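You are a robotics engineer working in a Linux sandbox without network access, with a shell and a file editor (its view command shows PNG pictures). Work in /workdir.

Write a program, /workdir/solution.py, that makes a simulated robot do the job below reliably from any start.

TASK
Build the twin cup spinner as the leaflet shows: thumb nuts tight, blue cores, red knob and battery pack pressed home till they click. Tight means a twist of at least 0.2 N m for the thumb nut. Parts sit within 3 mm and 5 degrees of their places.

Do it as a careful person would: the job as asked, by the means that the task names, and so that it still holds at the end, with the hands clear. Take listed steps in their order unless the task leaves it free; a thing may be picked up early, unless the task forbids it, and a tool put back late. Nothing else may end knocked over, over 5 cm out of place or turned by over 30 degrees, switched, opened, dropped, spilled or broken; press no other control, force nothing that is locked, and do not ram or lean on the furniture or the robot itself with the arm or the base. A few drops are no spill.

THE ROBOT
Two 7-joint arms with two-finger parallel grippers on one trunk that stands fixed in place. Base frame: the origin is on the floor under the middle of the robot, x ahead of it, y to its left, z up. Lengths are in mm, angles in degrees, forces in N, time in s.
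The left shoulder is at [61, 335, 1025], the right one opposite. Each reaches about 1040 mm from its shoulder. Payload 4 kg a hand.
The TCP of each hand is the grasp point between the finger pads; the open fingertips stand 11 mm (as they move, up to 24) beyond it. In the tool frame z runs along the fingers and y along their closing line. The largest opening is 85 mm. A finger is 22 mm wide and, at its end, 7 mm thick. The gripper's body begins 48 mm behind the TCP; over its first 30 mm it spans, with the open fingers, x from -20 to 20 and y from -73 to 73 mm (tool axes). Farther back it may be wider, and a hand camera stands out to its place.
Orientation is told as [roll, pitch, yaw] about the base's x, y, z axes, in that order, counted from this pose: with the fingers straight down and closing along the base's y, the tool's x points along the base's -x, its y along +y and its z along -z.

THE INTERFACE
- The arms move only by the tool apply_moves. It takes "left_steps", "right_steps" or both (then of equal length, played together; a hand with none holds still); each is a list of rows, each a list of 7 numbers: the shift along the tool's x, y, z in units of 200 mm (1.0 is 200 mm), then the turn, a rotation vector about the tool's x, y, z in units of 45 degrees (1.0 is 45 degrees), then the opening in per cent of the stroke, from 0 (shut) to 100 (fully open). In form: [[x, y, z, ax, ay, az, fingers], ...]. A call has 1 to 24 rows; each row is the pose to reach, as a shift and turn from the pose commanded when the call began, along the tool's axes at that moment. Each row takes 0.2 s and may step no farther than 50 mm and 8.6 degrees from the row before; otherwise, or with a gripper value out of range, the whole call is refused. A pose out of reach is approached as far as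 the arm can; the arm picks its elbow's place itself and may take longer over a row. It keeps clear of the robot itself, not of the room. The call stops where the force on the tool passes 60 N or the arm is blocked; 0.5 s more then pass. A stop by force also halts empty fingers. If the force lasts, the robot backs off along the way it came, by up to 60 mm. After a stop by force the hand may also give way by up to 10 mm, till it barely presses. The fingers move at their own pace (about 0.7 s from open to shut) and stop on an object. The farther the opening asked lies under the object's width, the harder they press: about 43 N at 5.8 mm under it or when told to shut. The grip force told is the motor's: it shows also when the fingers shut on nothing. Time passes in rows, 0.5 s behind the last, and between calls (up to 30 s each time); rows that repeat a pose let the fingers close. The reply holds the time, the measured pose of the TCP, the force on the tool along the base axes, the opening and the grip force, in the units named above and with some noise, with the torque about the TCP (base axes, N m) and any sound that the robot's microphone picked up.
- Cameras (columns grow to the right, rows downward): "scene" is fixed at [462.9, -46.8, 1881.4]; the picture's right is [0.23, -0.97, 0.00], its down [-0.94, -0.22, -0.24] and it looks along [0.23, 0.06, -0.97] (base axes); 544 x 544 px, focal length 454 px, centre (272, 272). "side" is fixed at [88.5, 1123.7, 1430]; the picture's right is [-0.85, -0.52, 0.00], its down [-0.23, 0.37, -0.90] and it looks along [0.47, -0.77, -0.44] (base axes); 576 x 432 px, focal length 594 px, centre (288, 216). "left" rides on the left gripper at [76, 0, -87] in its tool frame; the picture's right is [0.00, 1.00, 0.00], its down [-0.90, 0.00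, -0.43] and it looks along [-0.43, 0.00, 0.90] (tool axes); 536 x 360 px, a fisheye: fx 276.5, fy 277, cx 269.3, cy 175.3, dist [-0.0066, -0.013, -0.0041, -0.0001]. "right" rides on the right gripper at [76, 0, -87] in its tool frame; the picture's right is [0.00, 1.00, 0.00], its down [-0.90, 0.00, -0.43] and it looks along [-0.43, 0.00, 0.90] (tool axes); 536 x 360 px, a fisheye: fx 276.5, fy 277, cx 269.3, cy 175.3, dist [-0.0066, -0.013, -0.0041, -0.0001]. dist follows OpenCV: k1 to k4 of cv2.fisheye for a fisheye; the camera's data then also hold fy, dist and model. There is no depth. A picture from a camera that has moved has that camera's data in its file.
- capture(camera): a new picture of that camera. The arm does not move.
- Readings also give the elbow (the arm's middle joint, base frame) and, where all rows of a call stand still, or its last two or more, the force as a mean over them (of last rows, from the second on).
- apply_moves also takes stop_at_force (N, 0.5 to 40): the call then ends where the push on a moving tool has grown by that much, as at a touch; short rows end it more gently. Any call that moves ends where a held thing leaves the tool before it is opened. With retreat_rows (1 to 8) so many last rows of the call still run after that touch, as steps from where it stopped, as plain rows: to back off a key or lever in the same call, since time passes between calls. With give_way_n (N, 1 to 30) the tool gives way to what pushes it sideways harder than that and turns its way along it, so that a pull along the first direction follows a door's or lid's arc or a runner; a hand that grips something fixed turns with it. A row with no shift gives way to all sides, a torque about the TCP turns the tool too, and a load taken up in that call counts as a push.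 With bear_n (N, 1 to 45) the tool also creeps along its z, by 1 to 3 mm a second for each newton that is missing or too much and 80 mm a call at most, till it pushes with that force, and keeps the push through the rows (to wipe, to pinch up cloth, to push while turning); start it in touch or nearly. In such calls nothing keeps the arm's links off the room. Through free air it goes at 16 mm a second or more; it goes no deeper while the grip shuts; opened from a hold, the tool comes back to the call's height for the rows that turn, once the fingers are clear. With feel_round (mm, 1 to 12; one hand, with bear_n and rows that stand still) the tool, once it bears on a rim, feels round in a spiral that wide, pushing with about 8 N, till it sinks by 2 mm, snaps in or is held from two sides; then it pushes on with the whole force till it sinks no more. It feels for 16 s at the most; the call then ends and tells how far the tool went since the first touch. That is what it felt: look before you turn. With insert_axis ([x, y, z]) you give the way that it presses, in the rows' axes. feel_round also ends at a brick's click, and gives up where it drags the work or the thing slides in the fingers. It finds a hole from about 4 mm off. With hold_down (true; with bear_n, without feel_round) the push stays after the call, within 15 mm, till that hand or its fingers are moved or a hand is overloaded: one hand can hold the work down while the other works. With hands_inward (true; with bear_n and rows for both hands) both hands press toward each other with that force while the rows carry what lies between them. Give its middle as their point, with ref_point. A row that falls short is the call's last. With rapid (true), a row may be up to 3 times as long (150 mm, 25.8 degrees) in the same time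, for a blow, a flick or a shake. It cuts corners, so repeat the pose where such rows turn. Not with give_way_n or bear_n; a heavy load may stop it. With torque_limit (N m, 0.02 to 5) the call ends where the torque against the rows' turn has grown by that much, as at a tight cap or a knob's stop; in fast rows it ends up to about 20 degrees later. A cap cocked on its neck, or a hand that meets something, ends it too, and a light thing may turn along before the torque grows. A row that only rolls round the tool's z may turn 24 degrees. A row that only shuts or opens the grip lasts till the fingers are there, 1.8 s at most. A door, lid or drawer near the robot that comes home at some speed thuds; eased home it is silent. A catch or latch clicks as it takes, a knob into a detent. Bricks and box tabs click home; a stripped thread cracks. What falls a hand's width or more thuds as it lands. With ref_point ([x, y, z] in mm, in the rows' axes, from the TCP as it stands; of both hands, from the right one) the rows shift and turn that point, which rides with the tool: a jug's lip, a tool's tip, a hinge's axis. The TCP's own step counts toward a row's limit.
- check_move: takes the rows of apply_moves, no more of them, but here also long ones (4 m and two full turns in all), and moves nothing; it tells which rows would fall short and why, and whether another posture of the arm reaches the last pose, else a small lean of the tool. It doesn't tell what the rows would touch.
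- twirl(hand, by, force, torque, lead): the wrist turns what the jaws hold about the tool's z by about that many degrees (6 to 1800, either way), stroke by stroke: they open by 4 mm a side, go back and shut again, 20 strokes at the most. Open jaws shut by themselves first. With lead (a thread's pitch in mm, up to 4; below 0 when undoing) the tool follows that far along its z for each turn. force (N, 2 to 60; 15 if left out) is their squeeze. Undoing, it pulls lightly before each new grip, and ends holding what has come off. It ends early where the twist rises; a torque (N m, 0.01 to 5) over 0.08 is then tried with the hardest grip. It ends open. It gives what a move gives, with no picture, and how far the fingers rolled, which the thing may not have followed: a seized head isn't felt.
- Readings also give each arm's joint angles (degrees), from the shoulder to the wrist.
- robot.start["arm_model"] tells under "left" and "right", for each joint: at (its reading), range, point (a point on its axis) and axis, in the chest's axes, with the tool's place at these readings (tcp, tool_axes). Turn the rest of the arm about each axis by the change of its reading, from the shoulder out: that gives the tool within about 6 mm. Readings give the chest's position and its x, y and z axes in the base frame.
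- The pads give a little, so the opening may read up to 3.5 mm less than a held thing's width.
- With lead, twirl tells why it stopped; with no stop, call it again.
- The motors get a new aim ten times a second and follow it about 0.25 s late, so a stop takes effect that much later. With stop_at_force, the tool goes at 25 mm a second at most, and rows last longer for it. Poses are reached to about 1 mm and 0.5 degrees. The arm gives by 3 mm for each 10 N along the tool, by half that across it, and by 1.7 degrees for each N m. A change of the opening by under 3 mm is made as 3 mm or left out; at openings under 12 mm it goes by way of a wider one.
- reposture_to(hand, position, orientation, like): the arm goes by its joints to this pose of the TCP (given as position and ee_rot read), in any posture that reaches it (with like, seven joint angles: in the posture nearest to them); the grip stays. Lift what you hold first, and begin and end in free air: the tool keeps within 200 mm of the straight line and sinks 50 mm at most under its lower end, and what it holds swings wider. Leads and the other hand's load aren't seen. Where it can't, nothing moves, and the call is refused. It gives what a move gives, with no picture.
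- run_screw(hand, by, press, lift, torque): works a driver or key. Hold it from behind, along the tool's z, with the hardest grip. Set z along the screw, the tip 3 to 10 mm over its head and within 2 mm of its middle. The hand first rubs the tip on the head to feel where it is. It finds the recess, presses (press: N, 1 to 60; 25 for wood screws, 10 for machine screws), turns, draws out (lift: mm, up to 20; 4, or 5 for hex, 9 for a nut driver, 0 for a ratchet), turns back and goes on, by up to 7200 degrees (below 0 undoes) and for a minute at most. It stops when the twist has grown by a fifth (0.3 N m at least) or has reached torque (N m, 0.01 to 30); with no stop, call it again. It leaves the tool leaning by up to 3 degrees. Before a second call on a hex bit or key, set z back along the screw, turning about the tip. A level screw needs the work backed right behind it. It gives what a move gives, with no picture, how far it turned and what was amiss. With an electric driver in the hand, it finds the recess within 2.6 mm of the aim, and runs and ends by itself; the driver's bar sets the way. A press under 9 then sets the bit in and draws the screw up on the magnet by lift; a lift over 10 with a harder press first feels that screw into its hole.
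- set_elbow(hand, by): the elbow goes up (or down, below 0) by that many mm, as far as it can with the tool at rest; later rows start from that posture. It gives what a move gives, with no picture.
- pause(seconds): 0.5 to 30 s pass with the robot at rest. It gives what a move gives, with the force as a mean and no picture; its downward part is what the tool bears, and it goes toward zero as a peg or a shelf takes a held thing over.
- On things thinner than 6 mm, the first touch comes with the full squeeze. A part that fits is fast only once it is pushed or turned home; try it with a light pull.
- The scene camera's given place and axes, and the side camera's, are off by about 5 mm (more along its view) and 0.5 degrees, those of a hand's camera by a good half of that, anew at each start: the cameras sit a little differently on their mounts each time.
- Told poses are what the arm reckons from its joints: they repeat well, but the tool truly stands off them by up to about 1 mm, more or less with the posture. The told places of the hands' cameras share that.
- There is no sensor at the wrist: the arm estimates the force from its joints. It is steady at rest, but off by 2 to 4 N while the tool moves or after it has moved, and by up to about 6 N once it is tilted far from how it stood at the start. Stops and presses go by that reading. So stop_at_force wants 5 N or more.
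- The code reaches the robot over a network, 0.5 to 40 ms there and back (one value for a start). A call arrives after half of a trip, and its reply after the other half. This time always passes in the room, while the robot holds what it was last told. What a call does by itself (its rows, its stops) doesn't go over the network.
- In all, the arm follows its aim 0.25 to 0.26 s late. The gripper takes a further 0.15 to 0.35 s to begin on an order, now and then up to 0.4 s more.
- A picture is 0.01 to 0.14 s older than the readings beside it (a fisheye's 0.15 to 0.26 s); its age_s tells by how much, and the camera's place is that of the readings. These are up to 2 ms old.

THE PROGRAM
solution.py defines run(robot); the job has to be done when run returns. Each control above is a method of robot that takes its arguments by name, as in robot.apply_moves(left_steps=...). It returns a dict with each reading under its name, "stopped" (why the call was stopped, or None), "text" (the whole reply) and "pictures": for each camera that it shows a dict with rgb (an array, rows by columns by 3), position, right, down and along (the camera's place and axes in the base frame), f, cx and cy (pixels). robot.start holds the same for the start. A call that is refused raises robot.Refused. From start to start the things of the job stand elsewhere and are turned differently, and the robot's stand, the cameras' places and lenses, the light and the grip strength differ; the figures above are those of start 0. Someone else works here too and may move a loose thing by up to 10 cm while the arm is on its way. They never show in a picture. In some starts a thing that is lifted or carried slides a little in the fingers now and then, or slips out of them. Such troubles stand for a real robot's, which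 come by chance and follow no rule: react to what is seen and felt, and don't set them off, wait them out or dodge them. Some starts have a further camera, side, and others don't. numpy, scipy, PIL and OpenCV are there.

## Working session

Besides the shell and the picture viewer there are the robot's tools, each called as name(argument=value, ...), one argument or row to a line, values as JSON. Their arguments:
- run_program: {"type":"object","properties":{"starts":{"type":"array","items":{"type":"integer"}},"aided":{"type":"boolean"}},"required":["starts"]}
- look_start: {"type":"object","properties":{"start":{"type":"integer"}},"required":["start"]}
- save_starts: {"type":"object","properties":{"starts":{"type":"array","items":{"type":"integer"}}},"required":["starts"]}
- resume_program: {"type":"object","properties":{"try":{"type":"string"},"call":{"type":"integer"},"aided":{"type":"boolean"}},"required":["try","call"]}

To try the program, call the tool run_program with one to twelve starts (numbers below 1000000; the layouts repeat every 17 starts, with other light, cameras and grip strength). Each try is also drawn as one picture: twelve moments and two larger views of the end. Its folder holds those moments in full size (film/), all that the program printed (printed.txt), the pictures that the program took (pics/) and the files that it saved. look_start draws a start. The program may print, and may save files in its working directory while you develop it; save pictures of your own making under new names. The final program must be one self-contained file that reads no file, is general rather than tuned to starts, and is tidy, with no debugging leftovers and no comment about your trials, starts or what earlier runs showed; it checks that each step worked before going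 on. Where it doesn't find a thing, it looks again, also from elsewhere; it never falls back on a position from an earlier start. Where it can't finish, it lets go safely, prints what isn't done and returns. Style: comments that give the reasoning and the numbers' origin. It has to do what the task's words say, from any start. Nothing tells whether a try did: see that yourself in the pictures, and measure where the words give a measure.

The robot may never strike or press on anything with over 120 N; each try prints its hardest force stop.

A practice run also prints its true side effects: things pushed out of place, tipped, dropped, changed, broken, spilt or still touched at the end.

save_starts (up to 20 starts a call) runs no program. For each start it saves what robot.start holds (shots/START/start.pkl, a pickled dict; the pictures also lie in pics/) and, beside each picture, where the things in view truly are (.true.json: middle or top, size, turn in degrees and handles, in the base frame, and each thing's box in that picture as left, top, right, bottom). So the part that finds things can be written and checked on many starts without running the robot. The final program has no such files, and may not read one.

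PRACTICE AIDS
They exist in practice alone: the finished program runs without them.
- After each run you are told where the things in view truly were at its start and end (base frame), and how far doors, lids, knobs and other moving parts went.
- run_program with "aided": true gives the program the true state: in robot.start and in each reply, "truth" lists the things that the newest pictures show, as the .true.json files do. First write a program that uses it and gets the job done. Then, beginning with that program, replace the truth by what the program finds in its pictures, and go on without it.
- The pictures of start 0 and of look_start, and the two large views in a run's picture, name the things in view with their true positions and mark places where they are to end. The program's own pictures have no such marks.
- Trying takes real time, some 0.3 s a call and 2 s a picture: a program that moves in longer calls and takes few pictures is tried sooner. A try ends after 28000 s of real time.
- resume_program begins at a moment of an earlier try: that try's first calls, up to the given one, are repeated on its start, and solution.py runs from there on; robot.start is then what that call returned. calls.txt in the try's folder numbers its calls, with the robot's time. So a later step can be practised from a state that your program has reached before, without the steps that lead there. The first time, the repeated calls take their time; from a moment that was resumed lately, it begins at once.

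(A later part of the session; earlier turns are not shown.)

View /workdir/v/a.png

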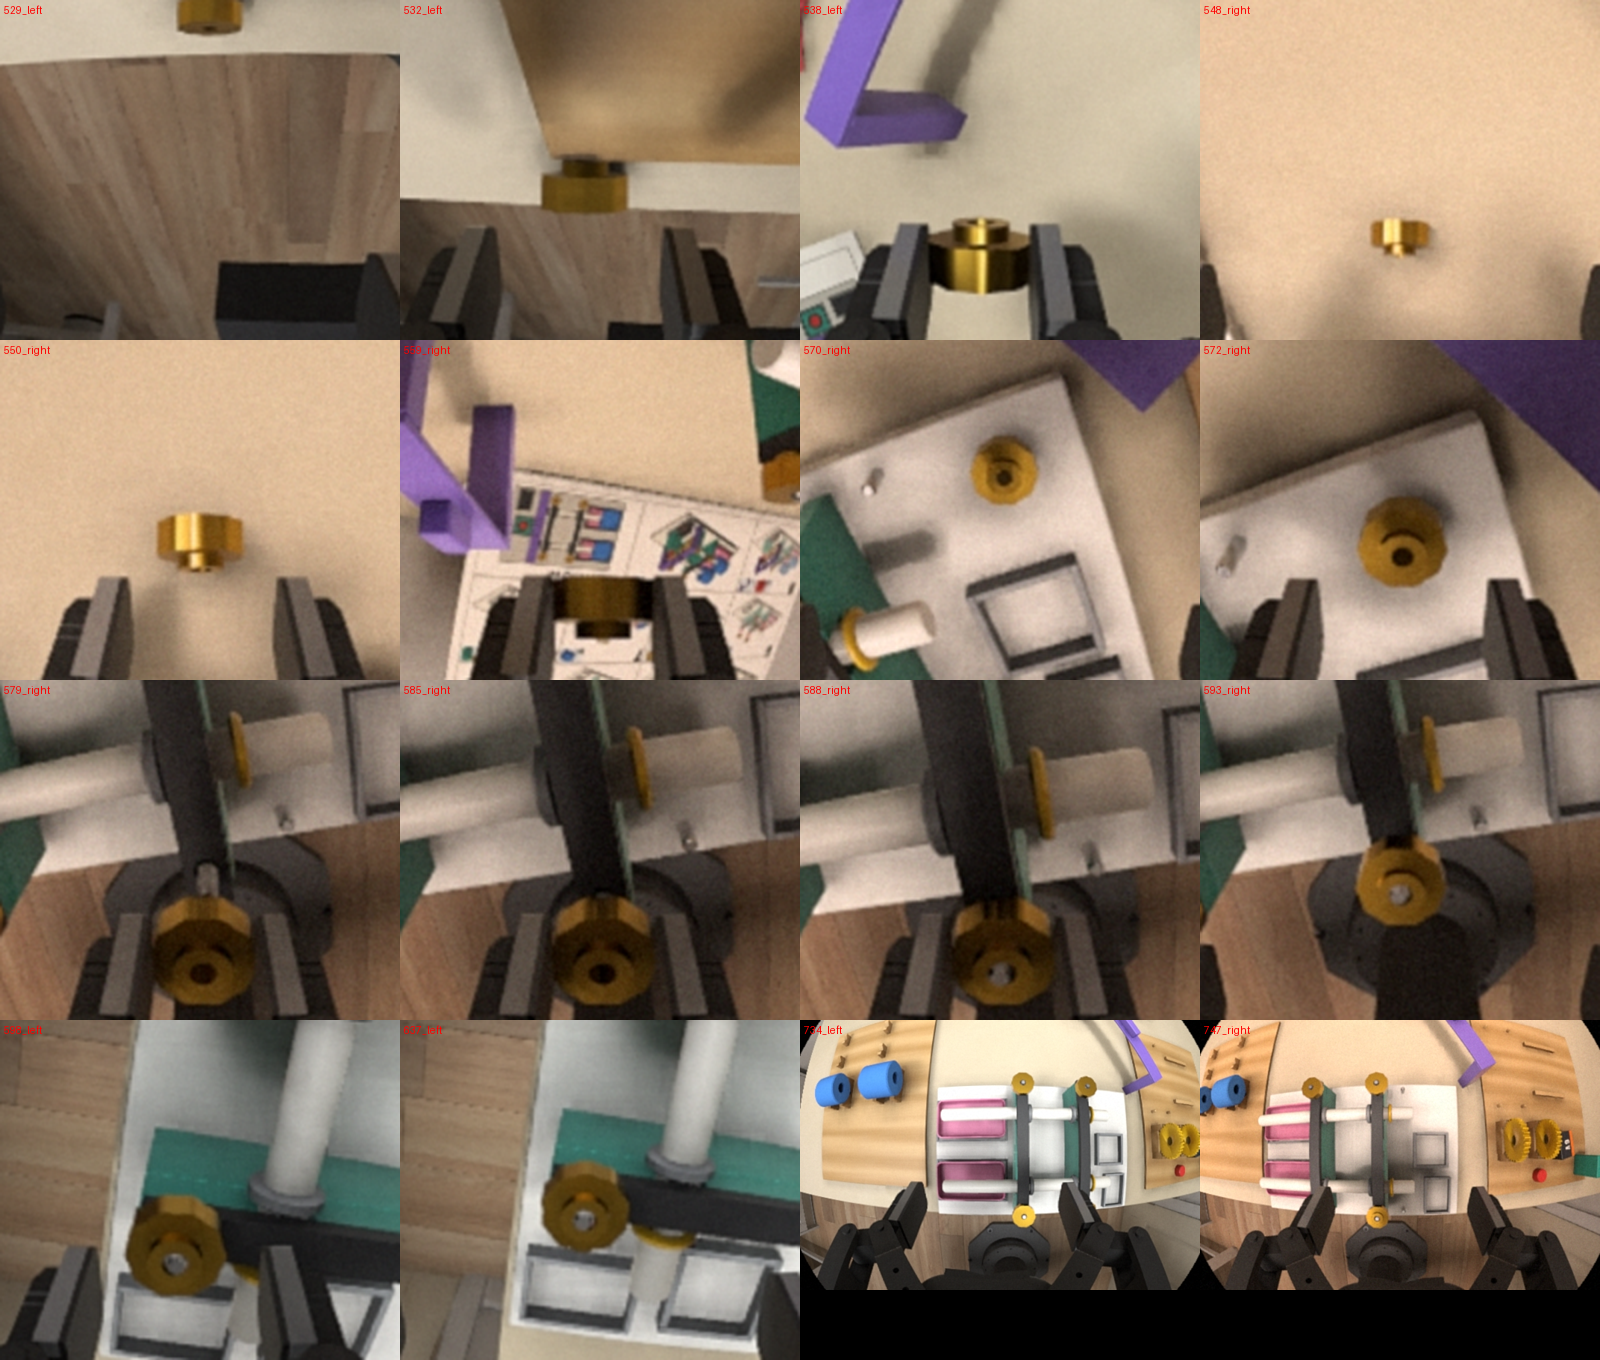

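```bash
cd /workdir; wc -l src/*.py; cat src/g_bench.py
```

```text
   237 src/a_geometry.py
   151 src/b_shapes.py
   256 src/c_vision.py
   438 src/d_finding.py
   190 src/e_arms.py
   147 src/f_grips.py
   286 src/g_bench.py
   106 src/h_base.py
   100 src/i_seats.py
   150 src/j_fetching.py
   274 src/k_fitting.py
   140 src/z_run.py
  2475 total


# ---------------------------------------------------------------- the bench: what lies where, and getting about

# The hand camera is set at 25 degrees to the fingers, so with this lean it looks straight down.
LOOKING_DOWN = tool_axes(0, -25 * Y)
SURVEY = {"left": (450, 270, 90), "right": (-400, -225, -50)}


class Bench:
    """The arms and all that is known to lie on the table."""

    def __init__(self, robot):
        self.robot = robot
        self.arms = self.left, self.right = Arm(robot, "left"), Arm(robot, "right")
        self.scenery, self.loose = [], []
        self.work = [Body(kind, SHAPES[kind], np.eye(4)) for kind in ("plate", "base")]  # and the parts fitted so far
        self.doubted = []  # loose parts that have already given a false alarm
        self.clutter = np.zeros((0, 3))
        self.calibrated = False

    @property
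    def known(self):
        return self.scenery + self.work + self.loose

    def others(self, *parts):
        return [body for body in self.known if body not in parts]

    @property
    def base(self):
        return self.work[0].frame

    def set_base(self, frame):
        """Sets the work flat on the table at the frame's place and bearing."""
        change = pose([*frame[:2, 3], TABLE_TOP + PLATE_THICKNESS], yaw=bearing(frame[:3, 0])) @ inverse(self.base)
        for body in self.work:
            body.frame = change @ body.frame

    def ceiling(self):
        """The height above which the way is free: 14 mm over the guard, the tallest part, or whatever is taller."""
        held = [arm.load for arm in self.arms]
        return 14 + max([TABLE_TOP + 113] + [highest(body) for body in self.work + self.loose if body not in held])

    def raised(self, arm, frame):
        """The tool pose, lifted as far as it takes to bring the hand and its load above the ceiling."""
        low = lowest(Body("hand", hand_shape(round(min(arm.width, arm.opening)), True), frame))
        if arm.load:
            low = min(low, lowest(arm.load.at(frame @ arm.load_pose)))
        return shifted(frame, Z * max(self.ceiling() - low, 0))

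    def rise(self, arm):
        if self.raised(arm, arm.frame)[2, 3] > arm.place[2] + 2:
            arm.move(self.raised(arm, arm.frame), pace=25)

    def travel(self, arm, goal, beside=False):
        """Goes to the ceiling over the goal. The other arm makes way first, unless this one is to work beside it."""
        other = self.left if arm is self.right else self.right
        if not (beside or other.load):
            self.park(other)
        self.rise(arm)
        poses = [arm.within_reach(self.raised(arm, frame)) for frame in arm.way(self.raised(arm, goal))]
        drive({arm: bridged([arm.frame] + poses + poses[-1:])[1:]})

    def park(self, arm):
        if length(arm.place - arm.perch[:3, 3]) > 30:
            self.travel(arm, arm.perch, beside=True)

    def take_posture(self):
        """Elbows up, which keeps them off the walls, and wrists in the middle of their roll."""
        for arm in self.arms:
            arm.read(self.robot.reposture_to(hand=arm.name, position=arm.perch[:3, 3].tolist(),
                                             orientation=[0, 0, 179.9], like=[0, 20, 0, 90, 0, 70, 0]))

    def picture_table(self, offset):
        """Views of the whole table from both hands, a list for each, with the colour casts taken out."""
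        cameras = []
        for arm in self.arms:
            arm.opening, sideways, views = WIDEST, SURVEY[arm.name], []
            for x, y in [(710, y) for y in sideways] + [(560, y) for y in sideways[::-1]]:
                self.travel(arm, pose(np.add([x, y, 920], offset), LOOKING_DOWN))
                views.append(arm.look())
            arm.cast = np.median(np.vstack([view.table_hues() for view in views]), axis=0) - TABLE_TINT
            for view in views:
                view.cast = arm.cast
            cameras.append(views)
        return cameras

    def survey(self, offset):
        """Finds the table, the trays and the base, and forgets the loose parts that have moved. Returns the views."""
        cameras = self.picture_table(offset)
        views = sum(cameras, [])
        for camera in () if self.calibrated else cameras:
            seat_on_pads(camera)
        table = find_table(views)
        trays = find_boards("tray", 2, views, table)
        find_work(self.work, views, table)
        mounts = calibrate(cameras, [self.work] + [[tray] for tray in trays], [table] + trays + self.work)
        if not self.calibrated:
            self.left.mount, self.right.mount = mounts
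            self.calibrated = True
        # A wall may stand at the table's end, which is some 345 mm from a tray's middle.
        for arm in self.arms:
            arm.wall = max(arm.side * tray.place[1] for tray in trays) + 335
        walls = [Body("wall", blocks(([0, 0, 0], [1200, 500 * arm.side, 2000])), pose(Y * arm.side * arm.wall))
                 for arm in self.arms]
        cradles = [self.moved_along(body, trays) for body in self.scenery if body.kind == "cradle"]
        self.scenery = [table] + trays + walls + cradles
        self.loose = [part for part in self.loose if self.still_there(part, views)]
        return views

    def find_loose(self, wanted, views, anyhow):
        """Looks for the wanted kinds of part, with anyhow however they lie. Tells whether all are now known."""
        for kind in LOOKS:
            for _ in range(wanted.count(kind) - sum(part.kind == kind for part in self.loose)):
                part = find(kind, views, self.known)
                if anyhow and (part is None or support(part, facing(views, part, self.known), self.known) < 0.7):
                    part = find(kind, views, self.known, anyhow=True) or part
                if part:
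                    part.views = facing(views, part, self.known)
                    self.loose.append(part)
                    self.note_cradle(part)
        self.clutter = find_clutter(views, self.known)
        return len(self.loose) >= len(wanted)

    def moved_along(self, cradle, trays):
        """The cradle, moved as its tray has been since the last survey."""
        old_trays = [body for body in self.scenery if body.kind == "tray"]
        old = min(old_trays, key=lambda tray: length(tray.place - cradle.place))
        new = min(trays, key=lambda tray: length(tray.place - old.place))
        return cradle.at(nearest_twin("tray", new.frame, old.frame) @ inverse(old.frame) @ cradle.frame)

    def still_there(self, part, views):
        part.views = facing(views, part, self.known)
        lean = 0 if is_level(part) else 2
        refine([part], part.views, self.others(part), [2, 2, 0.3, lean, lean, 2])
        return support(part, part.views, self.known) > 0.62

    def note_cradle(self, part):
        above = lowest(part) - ground(part.centre[None], self.known)[0]
        if part.kind in CRADLES and abs(above - LOOKS[part.kind].cradle) < 3:
            self.scenery = [body for body in self.scenery if body.kind != "cradle" or body.gap(part.skin) > 1]
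            self.scenery.append(Body("cradle", CRADLES[part.kind], part.frame))

    def review(self, part, views):
        """Fits a loose part to fresh close views, unless its neighbours hide it. Older ones help tell how it lies."""
        others = self.others(part)
        if len(edge_hits(part, views[-1:], others)) < 25:
            return
        # A part without older views was set down flat by the robot, and one view can't tell a lean from a turn.
        may_lean = bool(part.views)
        seen = settle(part, views + part.views[:2], others, may_lean) if len(views) == 1 else part.at(part.frame)
        lean = 0 if is_level(seen) else 2
        refine([seen], views, others, [4, 4, 0.3, lean, lean, 3], [[4, 4, 0, 0, 0, 1]])
        # The arm errs differently in each posture, and the last one is nearest to that of the grip.
        refine([seen], views[-1:], others, [0.7, 0.7, 0, 0, 0, 0], reaches=(2, 1.5))
        if shows(views[-1], seen, others):
            part.frame = right_way_up(seen, views[-1]) if part.kind == "battery" else seen.frame
        else:
            self.doubt(part)

    def doubt(self, part):
        """Calls for a new look at the table. If that has already shown the part in its old place, it is trusted."""
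        if part not in self.doubted:
            self.doubted.append(part)
            raise Trouble(f"the {part.kind} is not where it was seen")

    def check_neighbours(self, part, view):
        """A part that has left its place nearby may now stand in the hand's way."""
        for other in self.loose:
            if other is not part and other.gap(part.skin, 150) < 150:
                hits = edge_hits(other, [view], self.known)
                if len(hits) > 30 and hits.mean() < 0.3 and colour_share(view, other, self.known) < 0.3:
                    self.doubt(other)

    def sight_work(self, view, plays=()):
        """Fits the work to a view; plays are the freedoms that some of its parts have on their own.

        The work's height and tilt are left a little free to take up the arm's own error in this posture.
        """
        self.set_base(self.base)
        whole = Freedom([5, 5, 0.8, 0.12, 0.12, 2], self.work, [self.base] * len(self.work))
        pairs = [(view, body) for body in self.work]
        search(pairs, whole, [5, 5, 0, 0, 0, 1.5], self.known)
        fit(pairs, [whole], self.known, (3, 2))
        for play in plays:
            search([(view, part) for part, _ in play.members], play, [2 * play.sigma[0], 0, 0, 0, 0, 0], self.known)
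        fit(pairs, [whole, *plays], self.known, (2, 1.5))
        if joint_support(self.work, [view], self.known) < 0.42:
            raise Trouble("the base is not where it was seen")

    def sight_load(self, arm, view):
        """Fits the held part to a view. It can slide and swing between the pads, and hardly move across them.

        Mostly it is where it was taken, and a slip has to show clearly before it is believed; above all one
        along the line of sight, which changes nothing in the picture but the part's size.
        """
        pads, others, options = arm.frame @ pose(Z * (tip_reach(arm.width) - 10)), self.others(arm.load), []
        sideways, _, ahead = arm.frame[:3, :3].T @ (pads[:3, 3] - view.place)
        line_of_sight = pads @ pose(axes=turn(Y * np.degrees(np.arctan2(sideways, ahead))))
        for frame, slide, sink, swing, par in ((line_of_sight, 1, 0.3, 0.6, 0.45), (pads, 0.5, 6, 3, 0.55),
                                               (pads, 4, 4, 5, 0.63), (pads, 12, 12, 15, 0.66)):
            part = arm.load.at(arm.frame @ arm.taken_pose)
            slip = Freedom([slide, 0.4, sink, 0.4, swing, 0.5], [part], [frame])
            search([(view, part)], slip, [slide, 0, sink, 0, swing, 0], others)
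            fit([(view, part)], [slip], others)
            options.append((evidence(part, [view], others, par), frame is pads, part))
        _, slipped, part = max(options, key=lambda option: option[0])
        if shows(view, part, others):
            arm.note_load(part.frame, slipped)
        elif colour_share(view, arm.load, others) < 0.6:
            raise Trouble(f"the {part.kind} is not seen in the hand")

    def close_in(self, arm, goal):
        """The last stretch to a grip, slowly and ready to stop."""
        touched = arm.feel(arm.way(goal, pace=6), 10)
        if length(arm.place - goal[:3, 3]) > 3.5:
            raise Trouble("the fingers met something on their way in")
        if touched:
            arm.move(backed(arm.frame, 1.5))

    def take(self, part, plan, locate):
        """Takes hold of the part, which locate fits to fresh views on the way.

        Returns False if the part lies so much otherwise than thought that it needs a new plan.
        """
        arm, thought = plan.arm, part.at(part.frame)
        arm.opening = WIDEST
        self.travel(arm, backed(part.frame @ plan.grip, STANDOFF))
        views = [arm.look()]
        locate(part, views)
        self.check_neighbours(part, views[0])
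        part.frame = nearest_twin(part.kind, part.frame, thought.frame)
        if length(part.centre - thought.centre) > 5 or length(turn_vector(inverse(part.frame) @ thought.frame)) > 8:
            part.views = views + part.views[:1]
            return False
        arm.opening = plan.take_opening
        arm.move(backed(part.frame @ plan.grip, STANDOFF), pace=BRISK, rest=1)
        locate(part, views + [arm.look()])
        self.close_in(arm, part.frame @ plan.grip)
        arm.grip(0)
        if not plan.width - 4 < arm.width < plan.width + 2:
            raise Trouble(f"the fingers closed on {arm.width:.0f} mm, which is not the {part.kind}")
        # The pads centre the part between them; along them it sits as the hand came to stand.
        short = carry(inverse(arm.frame), (part.frame @ plan.grip)[:3, 3]) * [1, 0, 1]
        arm.load, arm.taken_at, arm.taken_width = part, arm.frame, arm.width
        arm.note_load(arm.frame @ pose(short) @ inverse(plan.grip))
        return True

    def lift(self, arm):
        """Eases the load off what it lies on, so that neither is dragged along by a quick start."""
        arm.move(shifted(arm.frame, 15 * Z), pace=5)

    def let_go(self, arm, opening):
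        """Opens the fingers a little and draws them out along their length."""
        arm.load = None
        arm.grip(opening)
        # An arm that has pushed is aimed past where it stands, and jumps there when it next moves. So the first step
        # is short, and the rest sets out from back on the line, lest a finger drag the part out again.
        clear, out = backed(arm.frame, 5), backed(arm.frame, STANDOFF)
        play({arm: [clear] * 2})
        arm.move(clear, out, pace=10)

    def set_down(self, arm, goal, opening):
        """Stands the held part down at goal, by touch."""
        part = arm.load
        self.travel(arm, goal @ inverse(arm.load_pose))
        self.sight_load(arm, arm.look())
        tool = nearest_twin(part.kind, goal, part.frame) @ inverse(arm.load_pose)
        arm.move(shifted(tool, 25 * Z), pace=BRISK)
        arm.feel(arm.way(shifted(tool, 4 * Z), pace=6) + [shifted(tool, z * Z) for z in spread(-3, 3, 1)[::-1]], 6)
        self.let_go(arm, opening)
        part.views = []
        if ROUND.get(part.kind) != 0:  # Those that roll may have gone into a cradle.
            part.frame = lowered(levelled(part), self.known).frame


def is_level(body):
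    return np.abs(body.frame[2, :3]).max() > 0.9999


def nearest_twin(kind, frame, like):
    """Among the poses that a part can't tell from frame, the one turned least from like."""
    if kind in ROUND:
        old, new = like[:3, ROUND[kind]], frame[:3, ROUND[kind]]
        return pose(frame[:3, 3], turn(unit(np.cross(old, new)) * angle_between(old, new)) @ like[:3, :3])
    return min(twins(kind, frame), key=lambda twin: length(turn_vector(inverse(twin) @ like)))
```

```bash
cd /workdir; cat src/d_finding.py
```

```text
# ---------------------------------------------------------------- finding parts

WORK_DEPTH = 910.0  # Beyond this x no hand gets down to the table; the leaflet stands there.
CHANCE = np.random.default_rng(0)
UPRIGHT, ON_BACK, ON_FRONT, ON_LEFT, ON_RIGHT, UPSIDE_DOWN = (
    turn(v) for v in (0 * X, -90 * Y, 90 * Y, -90 * X, 90 * X, 180 * X))


class Look:
    """What tells a kind of part: its colours, the ways it can lie (the usual one first), how high the tray's
    cradles hold it, a mark that shows which way round it is, and the turns that leave its outline much the same."""

    def __init__(self, colours, rests, cradle=0.0, mark=None, flips=()):
        self.colours, self.rests, self.cradle, self.mark = colours.split(), rests, cradle, mark
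        self.flips = [pose(pivot, turn(vector)) @ pose(np.negative(pivot)) for pivot, vector in flips]


# Large parts of clear colour come first: once found, they explain pixels that could pass for the others.
LOOKS = {
    "core": Look("blue", [UPRIGHT, ON_BACK, ON_FRONT], 15.5, flips=[((-30, 0, 0), 180 * Z)]),
    "pan": Look("pink", [UPRIGHT, UPSIDE_DOWN, ON_BACK, ON_LEFT]),
    "guard": Look("purple", [UPRIGHT, ON_BACK]),
    "block": Look("teal", [UPRIGHT, ON_BACK]),
    "motor": Look("teal", [UPRIGHT, ON_FRONT, ON_LEFT, ON_RIGHT], 0,
                  ("gold", blocks(([-54, -15, 37], [-43, 15, 67]))),
                  [((0, 0, 0), angle * Z) for angle in (90, 180, 270)]),
    "arbor": Look("white", [UPRIGHT], 11.5, ("gold", blocks(([79, -11, -11], [87, 11, 11]))),
                  [((0, 0, 0), 180 * Z)]),
    "gear": Look("gold", [UPRIGHT, ON_BACK, ON_FRONT], 16.2, flips=[((5, 0, 0), 180 * Z)]),
    "bar": Look("black", [UPRIGHT, ON_BACK], 10.0),
    "battery": Look("black grey orange", [UPRIGHT, ON_BACK, ON_LEFT, UPSIDE_DOWN], 0,
                    ("orange", blocks(([15, -24, 30], [16.5, 24, 40]), ([-16.5, -24, 30], [-15, 24, 40]))),
                    [((0, 0, 19.8), vector) for vector in (180 * X, 90 * Y, -90 * Y)]),
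    "knob": Look("red", [UPRIGHT, ON_BACK], flips=[((0, 0, 7.6), 180 * X)]),
    "nut": Look("gold", [UPRIGHT, ON_BACK, UPSIDE_DOWN], flips=[((0, 0, 9), 180 * X)]),
}


class Rays:
    """Sample rays through the pixels of a colour (worth more than 0) and through those around them (less)."""

    def __init__(self, kind, views, known, near, reach, count=900):
        look, rows = LOOKS[kind], []
        front = next(body.place[0] for body in known if body.kind == "table")
        # Parts lie on or near the trays, which are 260 mm wide.
        sides = [body.place[1] + reach for body in known if body.kind == "tray" for reach in (-260, 260)]
        solid = [body for body in known if body.kind in LOOKS or body.kind in ("plate", "base")]
        for view in views:
            own = view.coloured(*look.colours)
            mark = view.coloured(look.mark[0]) if look.mark else np.zeros_like(own)
            # The pixels of another part may lie in front of this one, so they count less than bare ground.
            bare = view.coloured("table", "wood")
            close = cv2.dilate(own.astype(np.uint8), np.ones((19, 19))) > 0
            step = 1 if kind in ("nut", "knob") else 2
            row, column = np.array(np.nonzero(close[::step, ::step])) * step
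            pixels = np.stack([column, row], 1)
            ends = view.on_level(pixels, TABLE_TOP - 10)
            rays = unit(ends - view.place)
            keep = view.inside(pixels) & (rays[:, 2] < -0.45) & (ends[:, 0] < WORK_DEPTH + 60)
            keep &= view.on_level(pixels, TABLE_TOP)[:, 0] > front
            keep &= (ends[:, 1] > min(sides)) & (ends[:, 1] < max(sides))
            keep &= np.linalg.norm(np.cross(rays, near - view.place), axis=1) < reach
            keep[keep] = ~view.covered(ends[keep], solid, 1.5)
            keep[keep] = ~view.covered(ends[keep], [view.hand], 2.5)
            worth = np.where(own, 1.0, np.where(bare, -1.0, -0.4))[row, column]
            rows.append(np.column_stack([np.tile(view.place, (len(ends), 1)), ends, worth, mark[row, column]])[keep])
        rows = np.vstack(rows)
        marks = rows[rows[:, 7] > 0]
        self.marks = marks[CHANCE.permutation(len(marks))[:80]]
        self.mark_worth = 3.0 * len(marks) / max(len(self.marks), 1)
        # Rays of the colour itself are the rarer ones and tell more, so up to half of the sample goes to them.
        parts = [part.copy() for part in (rows[rows[:, 6] > 0], rows[rows[:, 6] <= 0])]
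        for part in parts:
            part[:, 6] *= max(len(part) / (count // 2), 1)
        self.rows = np.vstack([part[CHANCE.permutation(len(part))[:count // 2]] for part in parts])
        self.kind = kind

    def score(self, axes, places, stride=1):
        def hits(shape, rows, grow=0.0):
            eyes, ends = (np.matmul(rows[None, :, k:k + 3] - places[:, None], axes).reshape(-1, 3) for k in (0, 3))
            return shape.hides(eyes, ends, grow).reshape(len(places), -1)

        # The colour has to end where the part does: what spills over its outline belongs to something larger.
        rows = self.rows[::stride]
        inner, own = hits(SHAPES[self.kind], rows), rows[:, 6] > 0
        spill = hits(SHAPES[self.kind], rows[own], 6.0) & ~inner[:, own]
        total = (inner @ rows[:, 6] - 0.5 * spill @ rows[own, 6]) * stride
        if len(self.marks):
            total += hits(LOOKS[self.kind].mark[1], self.marks).sum(1) * self.mark_worth
        return total


def guesses(rays, near, reach, rests, loose, perches):
    """The poses that cover most of a part's colour, best first, by random trials and their refinement.

    A part that is not loose stands level; a loose one may also lean on something. It lies on the table,
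    on a tray, in a cradle, or at one of the heights in perches.
    """
    kind = rays.kind
    model = Body(kind, SHAPES[kind], np.eye(4))
    seeds = rays.rows[rays.rows[:, 6] > 0]
    if len(seeds) < 20:
        return []
    count, lines, brood = 500 + 300 * len(rests), 8, 16
    rest = np.array(rests)[CHANCE.integers(len(rests), size=count)]
    axes = turn(np.outer(CHANCE.uniform(0, 360, count), Z)) @ rest
    floors = [0.0, TRAY_THICKNESS, TRAY_THICKNESS + LOOKS[kind].cradle] + list(perches)
    heights = TABLE_TOP + CHANCE.choice(floors, count) + np.abs(rest[:, 2]) @ (model.high - model.middle)
    seeds = seeds[CHANCE.integers(len(seeds), size=count)]
    eyes, sights = seeds[:, :3], seeds[:, 3:6] - seeds[:, :3]
    centres = eyes + sights * ((heights - eyes[:, 2]) / sights[:, 2])[:, None]

    def rated(axes, centres, stride=1):
        far = (np.linalg.norm((centres - near)[:, :2], axis=1) > reach) | (centres[:, 0] > WORK_DEPTH)
        return rays.score(axes, centres - axes @ model.middle, stride) - 1e6 * far

    # No spot gets more than half of the lines of search, lest one patch of colour take them all.
    scores, best = rated(axes, centres, 3), []
    for n in np.argsort(-scores):
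        if len(best) < lines and sum(length(centres[n] - centres[k]) < 1.5 * model.radius for k in best) < lines // 2:
            best.append(n)
    best = (best * lines)[:lines]
    axes, centres = axes[best], centres[best]
    for size in np.geomspace(0.3 * model.radius + 2, 0.7, 12):
        wobble = CHANCE.normal(size=(lines, brood, 6)) * size * CHANCE.choice([0.15, 1], (lines, brood, 6))
        wobble[:, 0] = 0
        wobble *= [1, 1, 0.3, 0.7 * loose, 0.7 * loose, 1]
        new_axes = turn(np.degrees(wobble[..., 3:].reshape(-1, 3)) / model.radius) @ np.repeat(axes, brood, 0)
        new_centres = (centres[:, None] + wobble[..., :3]).reshape(-1, 3)
        scores = rated(new_axes, new_centres)
        best = scores.reshape(lines, brood).argmax(1) + brood * np.arange(lines)
        axes, centres, scores = new_axes[best], new_centres[best], scores[best]
    return [(scores[n], model.at(pose(centres[n] - axes[n] @ model.middle, axes[n])))
            for n in np.argsort(-scores) if scores[n] > 0]


def edge_hits(body, views, others):
    return np.concatenate([Outline(view, body, others, 1.5).hits() for view in views])


def joint_support(bodies, views, others):
    """How well the views bear bodies out: the share of their visible edges that they show."""
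    hits = np.concatenate([edge_hits(body, views, others) for body in bodies])
    return hits.sum() / (len(hits) + 8)


def support(body, views, others):
    return joint_support([body], views, others)


def colour_share(view, part, others):
    """How much of what the view should show of a part, its rim aside, is of the part's colour."""
    pixels = np.mgrid[:view.size[0]:3, :view.size[1]:3].reshape(2, -1).T
    pixels = pixels[view.inside(pixels)]
    points = view.place + view.rays(pixels) * length(part.centre - view.place)
    keep = view.covered(2 * points - view.place, [part], -1.5)
    keep[keep] = ~view.covered(points[keep], [view.hand] + [body for body in others if body is not part])
    return view.coloured(*LOOKS[part.kind].colours)[pixels[keep, 1], pixels[keep, 0]].sum() / (keep.sum() + 1)


def shows(view, part, others):
    """Whether a close view bears a part out: by its edges or, where teeth or shade spoil those, by its colour too."""
    proof = support(part, [view], others)
    return proof > 0.48 or proof > 0.28 and colour_share(view, part, others) > 0.6


def right_way_up(battery, view):
    """The battery's pose, turned over if its stripe clearly shows at the other end; its edges fit either way."""
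    colour, stripe = LOOKS["battery"].mark
    ends = view.place + 1000 * view.rays(np.argwhere(view.coloured(colour))[:, ::-1])
    frames = battery.frame, battery.frame @ LOOKS["battery"].flips[0]
    here, there = (view.covered(ends, [Body("stripe", stripe, frame)]).sum() for frame in frames)
    return frames[1] if there > 3 * here + 30 else frames[0]


def evidence(body, views, others, par=0.45):
    """Ranks poses of one part: an edge that shows counts for a pose, one that fails to counts against it."""
    return (edge_hits(body, views, others) - par).sum()


def refine(bodies, views, others, sigma, spans=(), reaches=(3, 2, 1.5)):
    """Fits bodies that move as one to the views, first by a search over each of the spans.

    Shifts and turns are about the first body's centre, in level axes with x along its longest side.
    """
    first = bodies[0]
    frame = pose(first.centre, yaw=bearing(first.frame[:3, (first.high - first.low).argmax()]))
    freedom = Freedom(sigma, bodies, [frame] * len(bodies))
    pairs = [(view, body) for view in views for body in bodies]
    for span in spans:
        search(pairs, freedom, span, others + bodies)
    fit(pairs, [freedom], others + bodies, reaches)


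def levelled(body):
    """The body with its steepest axis set upright."""
    axes = body.frame[:3, :3]
    axis = np.abs(axes[2]).argmax()
    up = axes[:, axis] * np.sign(axes[2, axis])
    level = turn(unit(np.cross(up, Z)) * angle_between(up, Z)) @ axes
    return body.at(pose(body.centre - level @ body.middle, level))


def ground(points, known):
    """The height of the table, tray or plate under each point."""
    height = np.full(len(points), TABLE_TOP)
    for body in known:
        if body.kind in ("tray", "plate"):
            local = carry(inverse(body.frame), points)
            height[(np.abs(local[:, :2]) < body.high[:2]).all(1)] = body.place[2]
    return height


def lowered(body, known):
    """The body moved up or down till it just touches the ground."""
    skin = body.skin
    return body.at(shifted(body.frame, Z * (ground(skin, known) - skin[:, 2]).max()))


def ways_to_lie(body, known, may_lean):
    """The poses near the body's in which it can be at rest: level, on its cradle, or leaning on a board's edge."""
    level = lowered(levelled(body), known)
    ways = [level]
    if LOOKS[body.kind].cradle:
        ways.append(level.at(shifted(level.frame, Z * LOOKS[body.kind].cradle)))
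    for board in (b for b in known if may_lean and b.kind in ("tray", "plate")):
        local = carry(inverse(board.frame), body.centre)[:2]
        beyond = np.abs(local) - board.high[:2]
        if -3 < beyond.max() < body.radius:
            outward = board.frame[:3, beyond.argmax()] * np.sign(local[beyond.argmax()])
            for angle in (8, 16, 28, 42):
                axes = turn(np.cross(Z, outward) * angle) @ level.frame[:3, :3]
                ways.append(lowered(body.at(pose(body.centre - axes @ body.middle, axes)), known))
    return ways


def slid(body, views, known):
    """A long part moved along itself to where most of its cross edges show; its long edges fit anywhere."""
    axis, shifts = body.frame[:3, (body.high - body.low).argmax()], spread(-70, 70, 0.7)
    score = np.zeros(len(shifts))
    for view in views:
        outline = Outline(view, body, known, 1)
        if len(outline.points):
            slope = view.slope(outline.world(), outline.normals)
            cross = np.abs(unit(slope) @ axis) > 0.4
            pixels = view.project(outline.world()[cross, None] + shifts[:, None] * axis)
            step = 0.7 * outline.normals[cross, None]
            if cross.any():
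                one, other = view.read(view.channels, pixels + step), view.read(view.channels, pixels - step)
                change = np.linalg.norm(one - other, axis=2) / (25 + (one + other)[..., 0] / 2)
                score += (change / (change + 0.15) * view.inside(pixels)).sum(0)
    return body.at(shifted(body.frame, axis * shifts[score.argmax()]))


def settle(body, views, known, may_lean=True):
    """A loose part fitted in the best of the ways that it can lie, or freely if none of them will do."""
    slide = [5 + body.radius / 10, 0, 0, 0, 0, 0]
    options = []
    for way in ways_to_lie(body, known, may_lean):
        lean = 0 if np.abs(way.frame[2, :3]).max() > 0.9999 else 4
        refine([way], views, known, [8, 8, 0.3, lean, lean, 5], [[6, 6, 0, 0, 0, min(200 / body.radius, 4)], slide])
        if body.kind in ("arbor", "bar"):
            way = slid(way, views, known)
            refine([way], views, known, [2, 2, 0.3, lean, lean, 1])
        # A fit with more freedom always matches a little better, so it has to win by a margin.
        options.append((evidence(way, views, known, 0.48 if lean else 0.45), way))
    best = max(options, key=lambda pair: pair[0])
    if support(best[1], views, known) < 0.6:
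        free = body.at(body.frame)
        refine([free], views, known, [5, 5, 4, 8, 8, 5], [slide], (4, 3, 2, 1.5))
        best = max(best, (evidence(free, views, known, 0.6), free), key=lambda pair: pair[0])
    return best[1]


def find(kind, views, known, near=(700, 0, TABLE_TOP), reach=700, anyhow=False):
    """The likeliest part of a kind that the known bodies don't account for; None if the views show none."""
    look, near = LOOKS[kind], np.array(near, float)
    rests = look.rests if anyhow or kind == "battery" else [UPRIGHT]
    loose = anyhow or kind in ("nut", "knob", "battery", "motor", "pan")
    perches = PLATE_THICKNESS + np.array([0, 20, 45, 70]) if anyhow else ()  # It may have fallen on the work.
    decoys = []
    for attempt in range(4):
        rays = Rays(kind, views, known + decoys, near, reach + length(np.ptp(SHAPES[kind].corners, axis=0)) / 2)
        options, found, tried = guesses(rays, near, reach, rests, loose, perches), [], []
        for score, guess in options:
            if len(tried) < 3 and score > 0.4 * options[0][0] and not any(alike(guess, other) for other in tried):
                best_views = facing(views, guess, known)
                body = settle(guess, best_views, known)
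                tried += [guess]
                if not any(alike(body, other) for _, other in found):
                    for way in [body] + [settle(body.at(body.frame @ flip), best_views, known) for flip in look.flips]:
                        # True parts show over 0.6 of their edges, and mere patches of their colour under 0.45.
                        if support(way, best_views, known) > 0.5:
                            colour = max(rays.score(way.frame[None, :3, :3], way.place[None])[0], 0)
                            likely = 1 if way.frame[2, 2] > -0.3 else 0.8  # Few parts lie upside down.
                            found.append((evidence(way, best_views, known) * colour * likely, way))
        if found or not tried:
            return max(found, key=lambda pair: pair[0])[1] if found else None
        # The first miss may be bad luck in the trials; after that, what was tried is set aside.
        decoys += tried if attempt else []
    return None


def facing(views, body, others=(), most=3):
    """The few views that show a body best: near, not at the picture's rim, and not hidden."""
    points = body.skin[::len(body.shape.skin) // 30 + 1]
    solid = [other for other in others if other is not body and other.kind in LOOKS]

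    def worth(view):
        toward = body.centre - view.place
        seen = view.inside(view.project(points))
        seen[seen] = ~view.covered(points[seen], solid + [view.hand])
        return seen.mean() / length(toward) * np.clip(unit(toward) @ view.frame[:3, 2] - 0.4, 0.0, 0.5)

    worths = np.array([worth(view) for view in views])
    return [views[n] for n in np.argsort(-worths)[:most] if worths[n] >= 0.3 * worths.max()]


def alike(body, other):
    """Whether two poses of a kind fill about the same space in the same way."""
    apart = turn_vector(inverse(body.frame) @ other.frame)
    if body.kind in ROUND:
        apart = angle_between(body.frame[:3, ROUND[body.kind]], other.frame[:3, ROUND[body.kind]])
    elif body.kind in TWOFOLD:
        apart = min(length(apart), length(turn_vector(inverse(body.frame) @ other.frame @ pose(yaw=180))))
    return length(apart) < 12 and length(body.centre - other.centre) < 8


def find_table(views):
    """The table as a body, its origin on the front edge: there the top's colour gives way to the floor's."""
    xs = spread(400, 580, 2)
    grid = np.stack(np.meshgrid(xs, spread(-500, 500, 10), [TABLE_TOP]), -1)[:, :, 0]
    votes = np.zeros(len(xs))
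    for view in views:
        pixels = view.project(grid)
        seen = view.inside(pixels) & ~view.covered(grid.reshape(-1, 3), [view.hand], 3).reshape(grid.shape[:2])
        light = view.read(view.channels, pixels)[..., 0] * view.read(np.float32(view.coloured("table")), pixels)
        votes[3:-3] += ((light[:, 6:] - light[:, :-6]) * (seen[:, 6:] & seen[:, :-6])).sum(0)
    return Body("table", blocks(([0, -900, -40], [700, 900, 0])), pose([xs[votes.argmax()], 0, TABLE_TOP]))


def find_boards(kind, count, views, table):
    """Plates or trays: in a plan of the table, the rectangles with most of their colour inside and least outside."""
    colour, top = ("white", PLATE_THICKNESS) if kind == "plate" else ("wood", TRAY_THICKNESS)
    cell, steps = 4.0, np.arange(-190, 191)
    grid = np.stack(np.meshgrid(700 + cell * steps, cell * steps, [TABLE_TOP + top]), -1)[:, :, 0]
    within = (grid[..., 0] > table.place[0]) & (grid[..., 0] < WORK_DEPTH + 40) & (np.abs(grid[..., 1]) < 650)
    votes, looks = np.zeros((2, *within.shape), np.float32)
    for view in views:
        pixels = view.project(grid)
        seen = within & view.inside(pixels) & (unit(grid - view.place)[..., 2] < -0.6)
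        seen[seen] = ~view.covered(grid[seen], [view.hand], 3)
        other = view.coloured("table", "wood" if kind == "plate" else "table")
        votes += seen * view.read(np.float32(view.coloured(colour)) - other, pixels)
        looks += seen
    plan, boards = votes / (looks + np.float32(0.5)), []
    size = np.rint(SHAPES[kind].corners.max(0)[:2] / cell).astype(int) * 2 + 1
    for _ in range(count):
        options = []
        for yaw in np.arange(-90, 90, 1.5):
            warp = cv2.getRotationMatrix2D((190, 190), yaw, 1)
            turned = cv2.warpAffine(plan, warp, plan.shape)
            inner, outer = (cv2.boxFilter(turned, -1, tuple(size + rim), normalize=False) for rim in (0, 8))
            _, score, _, spot = cv2.minMaxLoc(2 * inner - outer)
            options.append((score, yaw, *(cv2.invertAffineTransform(warp) @ [*spot, 1] - 190) * cell))
        _, yaw, x, y = max(options)
        boards.append(Body(kind, SHAPES[kind], pose([700 + x, y, TABLE_TOP + top], yaw=yaw)))
        plan[(np.abs(carry(inverse(boards[-1].frame), grid)[..., :2]) < boards[-1].high[:2]).all(-1)] = -0.5
        refine(boards[-1:], views, [], [5, 5, 0, 0, 0, 2], [[5, 5, 0, 0, 0, 1.5]])
    return boards


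def find_work(work, views, table):
    """Moves the plate and all on it to where the views show them.

    The plate's outline fits either way round; what stands on it tells which.
    """
    plate, options = find_boards("plate", 1, views, table)[0], []
    for frame in (plate.frame, plate.frame @ pose(yaw=180), work[0].frame):
        trial = [body.at(frame @ inverse(work[0].frame) @ body.frame) for body in work]
        near = facing(views, trial[0], most=6)
        refine(trial, near, [], [5, 5, 0, 0, 0, 3], [[4, 4, 0, 0, 0, 1.5]])
        options.append((joint_support(trial[1:], near, trial), trial))
    proof, best = max(options, key=lambda pair: pair[0])
    if proof < 0.4:
        raise Trouble("the base is not to be seen")
    for body, moved in zip(work, best):
        body.frame = moved.frame


def find_clutter(views, known):
    """Points of the table that hold something else than parts of the job, or that no view shows to be bare."""
    grid = np.stack(np.meshgrid(spread(480, 960, 8), spread(-640, 640, 8), [TABLE_TOP + 1]), -1).reshape(-1, 3)
    grid = grid[ground(grid, known) == TABLE_TOP]
    solid = [body for body in known if body.kind not in ("table", "wall")]
    bare, looks = np.zeros((2, len(grid)))
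    for view in views:
        pixels = view.project(grid)
        seen = view.inside(pixels) & (unit(grid - view.place)[:, 2] < -0.5)
        seen[seen] = ~view.covered(grid[seen], solid + [view.hand], 2)
        bare += seen * view.read(np.float32(view.coloured("table")), pixels[None])[0]
        looks += seen
    # Deep shadow along a board's edge is no clutter.
    edge = np.any([ground(grid + 14 * way, known) > TABLE_TOP for way in (X, -X, Y, -Y)], axis=0)
    return grid[(bare < 0.4 * looks + 0.1) & ~edge]


def seat_on_pads(views):
    """A first fit of a hand camera's place on its mount, by where the open pads show."""
    mount = Freedom([2.5, 2.5, 2.5, 0.3, 0.3, 0.3], views, [view.frame for view in views])
    pairs = [(view, Body("fingers", pad_edges(WIDEST), view.hand.frame)) for view in views]
    search(pairs, mount, [7, 7, 6, 0, 0, 0], [])
    fit(pairs, [mount], [])


def calibrate(cameras, groups, known):
    """Fits each hand camera's seat on its mount, with the hand's own pads and groups of bodies on the table.

    The pads fix the camera's place in the tool, and the things seen from several places fix its axes.
    """
    pairs, freedoms = [], []
    for views in cameras:
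        mount = Freedom([2.5, 2.5, 2.5, 0.3, 0.3, 0.3], views, [view.frame for view in views])
        errors = [inverse(view.told) @ view.frame for view in views]
        mount.total = np.concatenate([errors[0][:3, 3], turn_vector(errors[0])])
        freedoms.append(mount)
        for view in views:
            # The arm's own error moves hand and camera together, differently in each posture.
            pads = Body("fingers", pad_edges(WIDEST), view.hand.frame)
            freedoms.append(Freedom([0.6, 0.6, 0.6, 0.1, 0.1, 0.12], [view, pads], [pads.frame] * 2))
            pairs += [(view, body) for body in [pads] + sum(groups, [])]
    for group in groups:
        freedoms.append(Freedom([5, 5, 0, 0, 0, 3], group, [pose(group[0].centre)] * len(group)))
    fit(pairs, freedoms, known, (5, 4, 3, 2, 2, 1.5))
    mounts = [pose(f.total[:3], turn(f.total[3:])) for f in freedoms if f.sigma[0] == 2.5]
    return mounts
```

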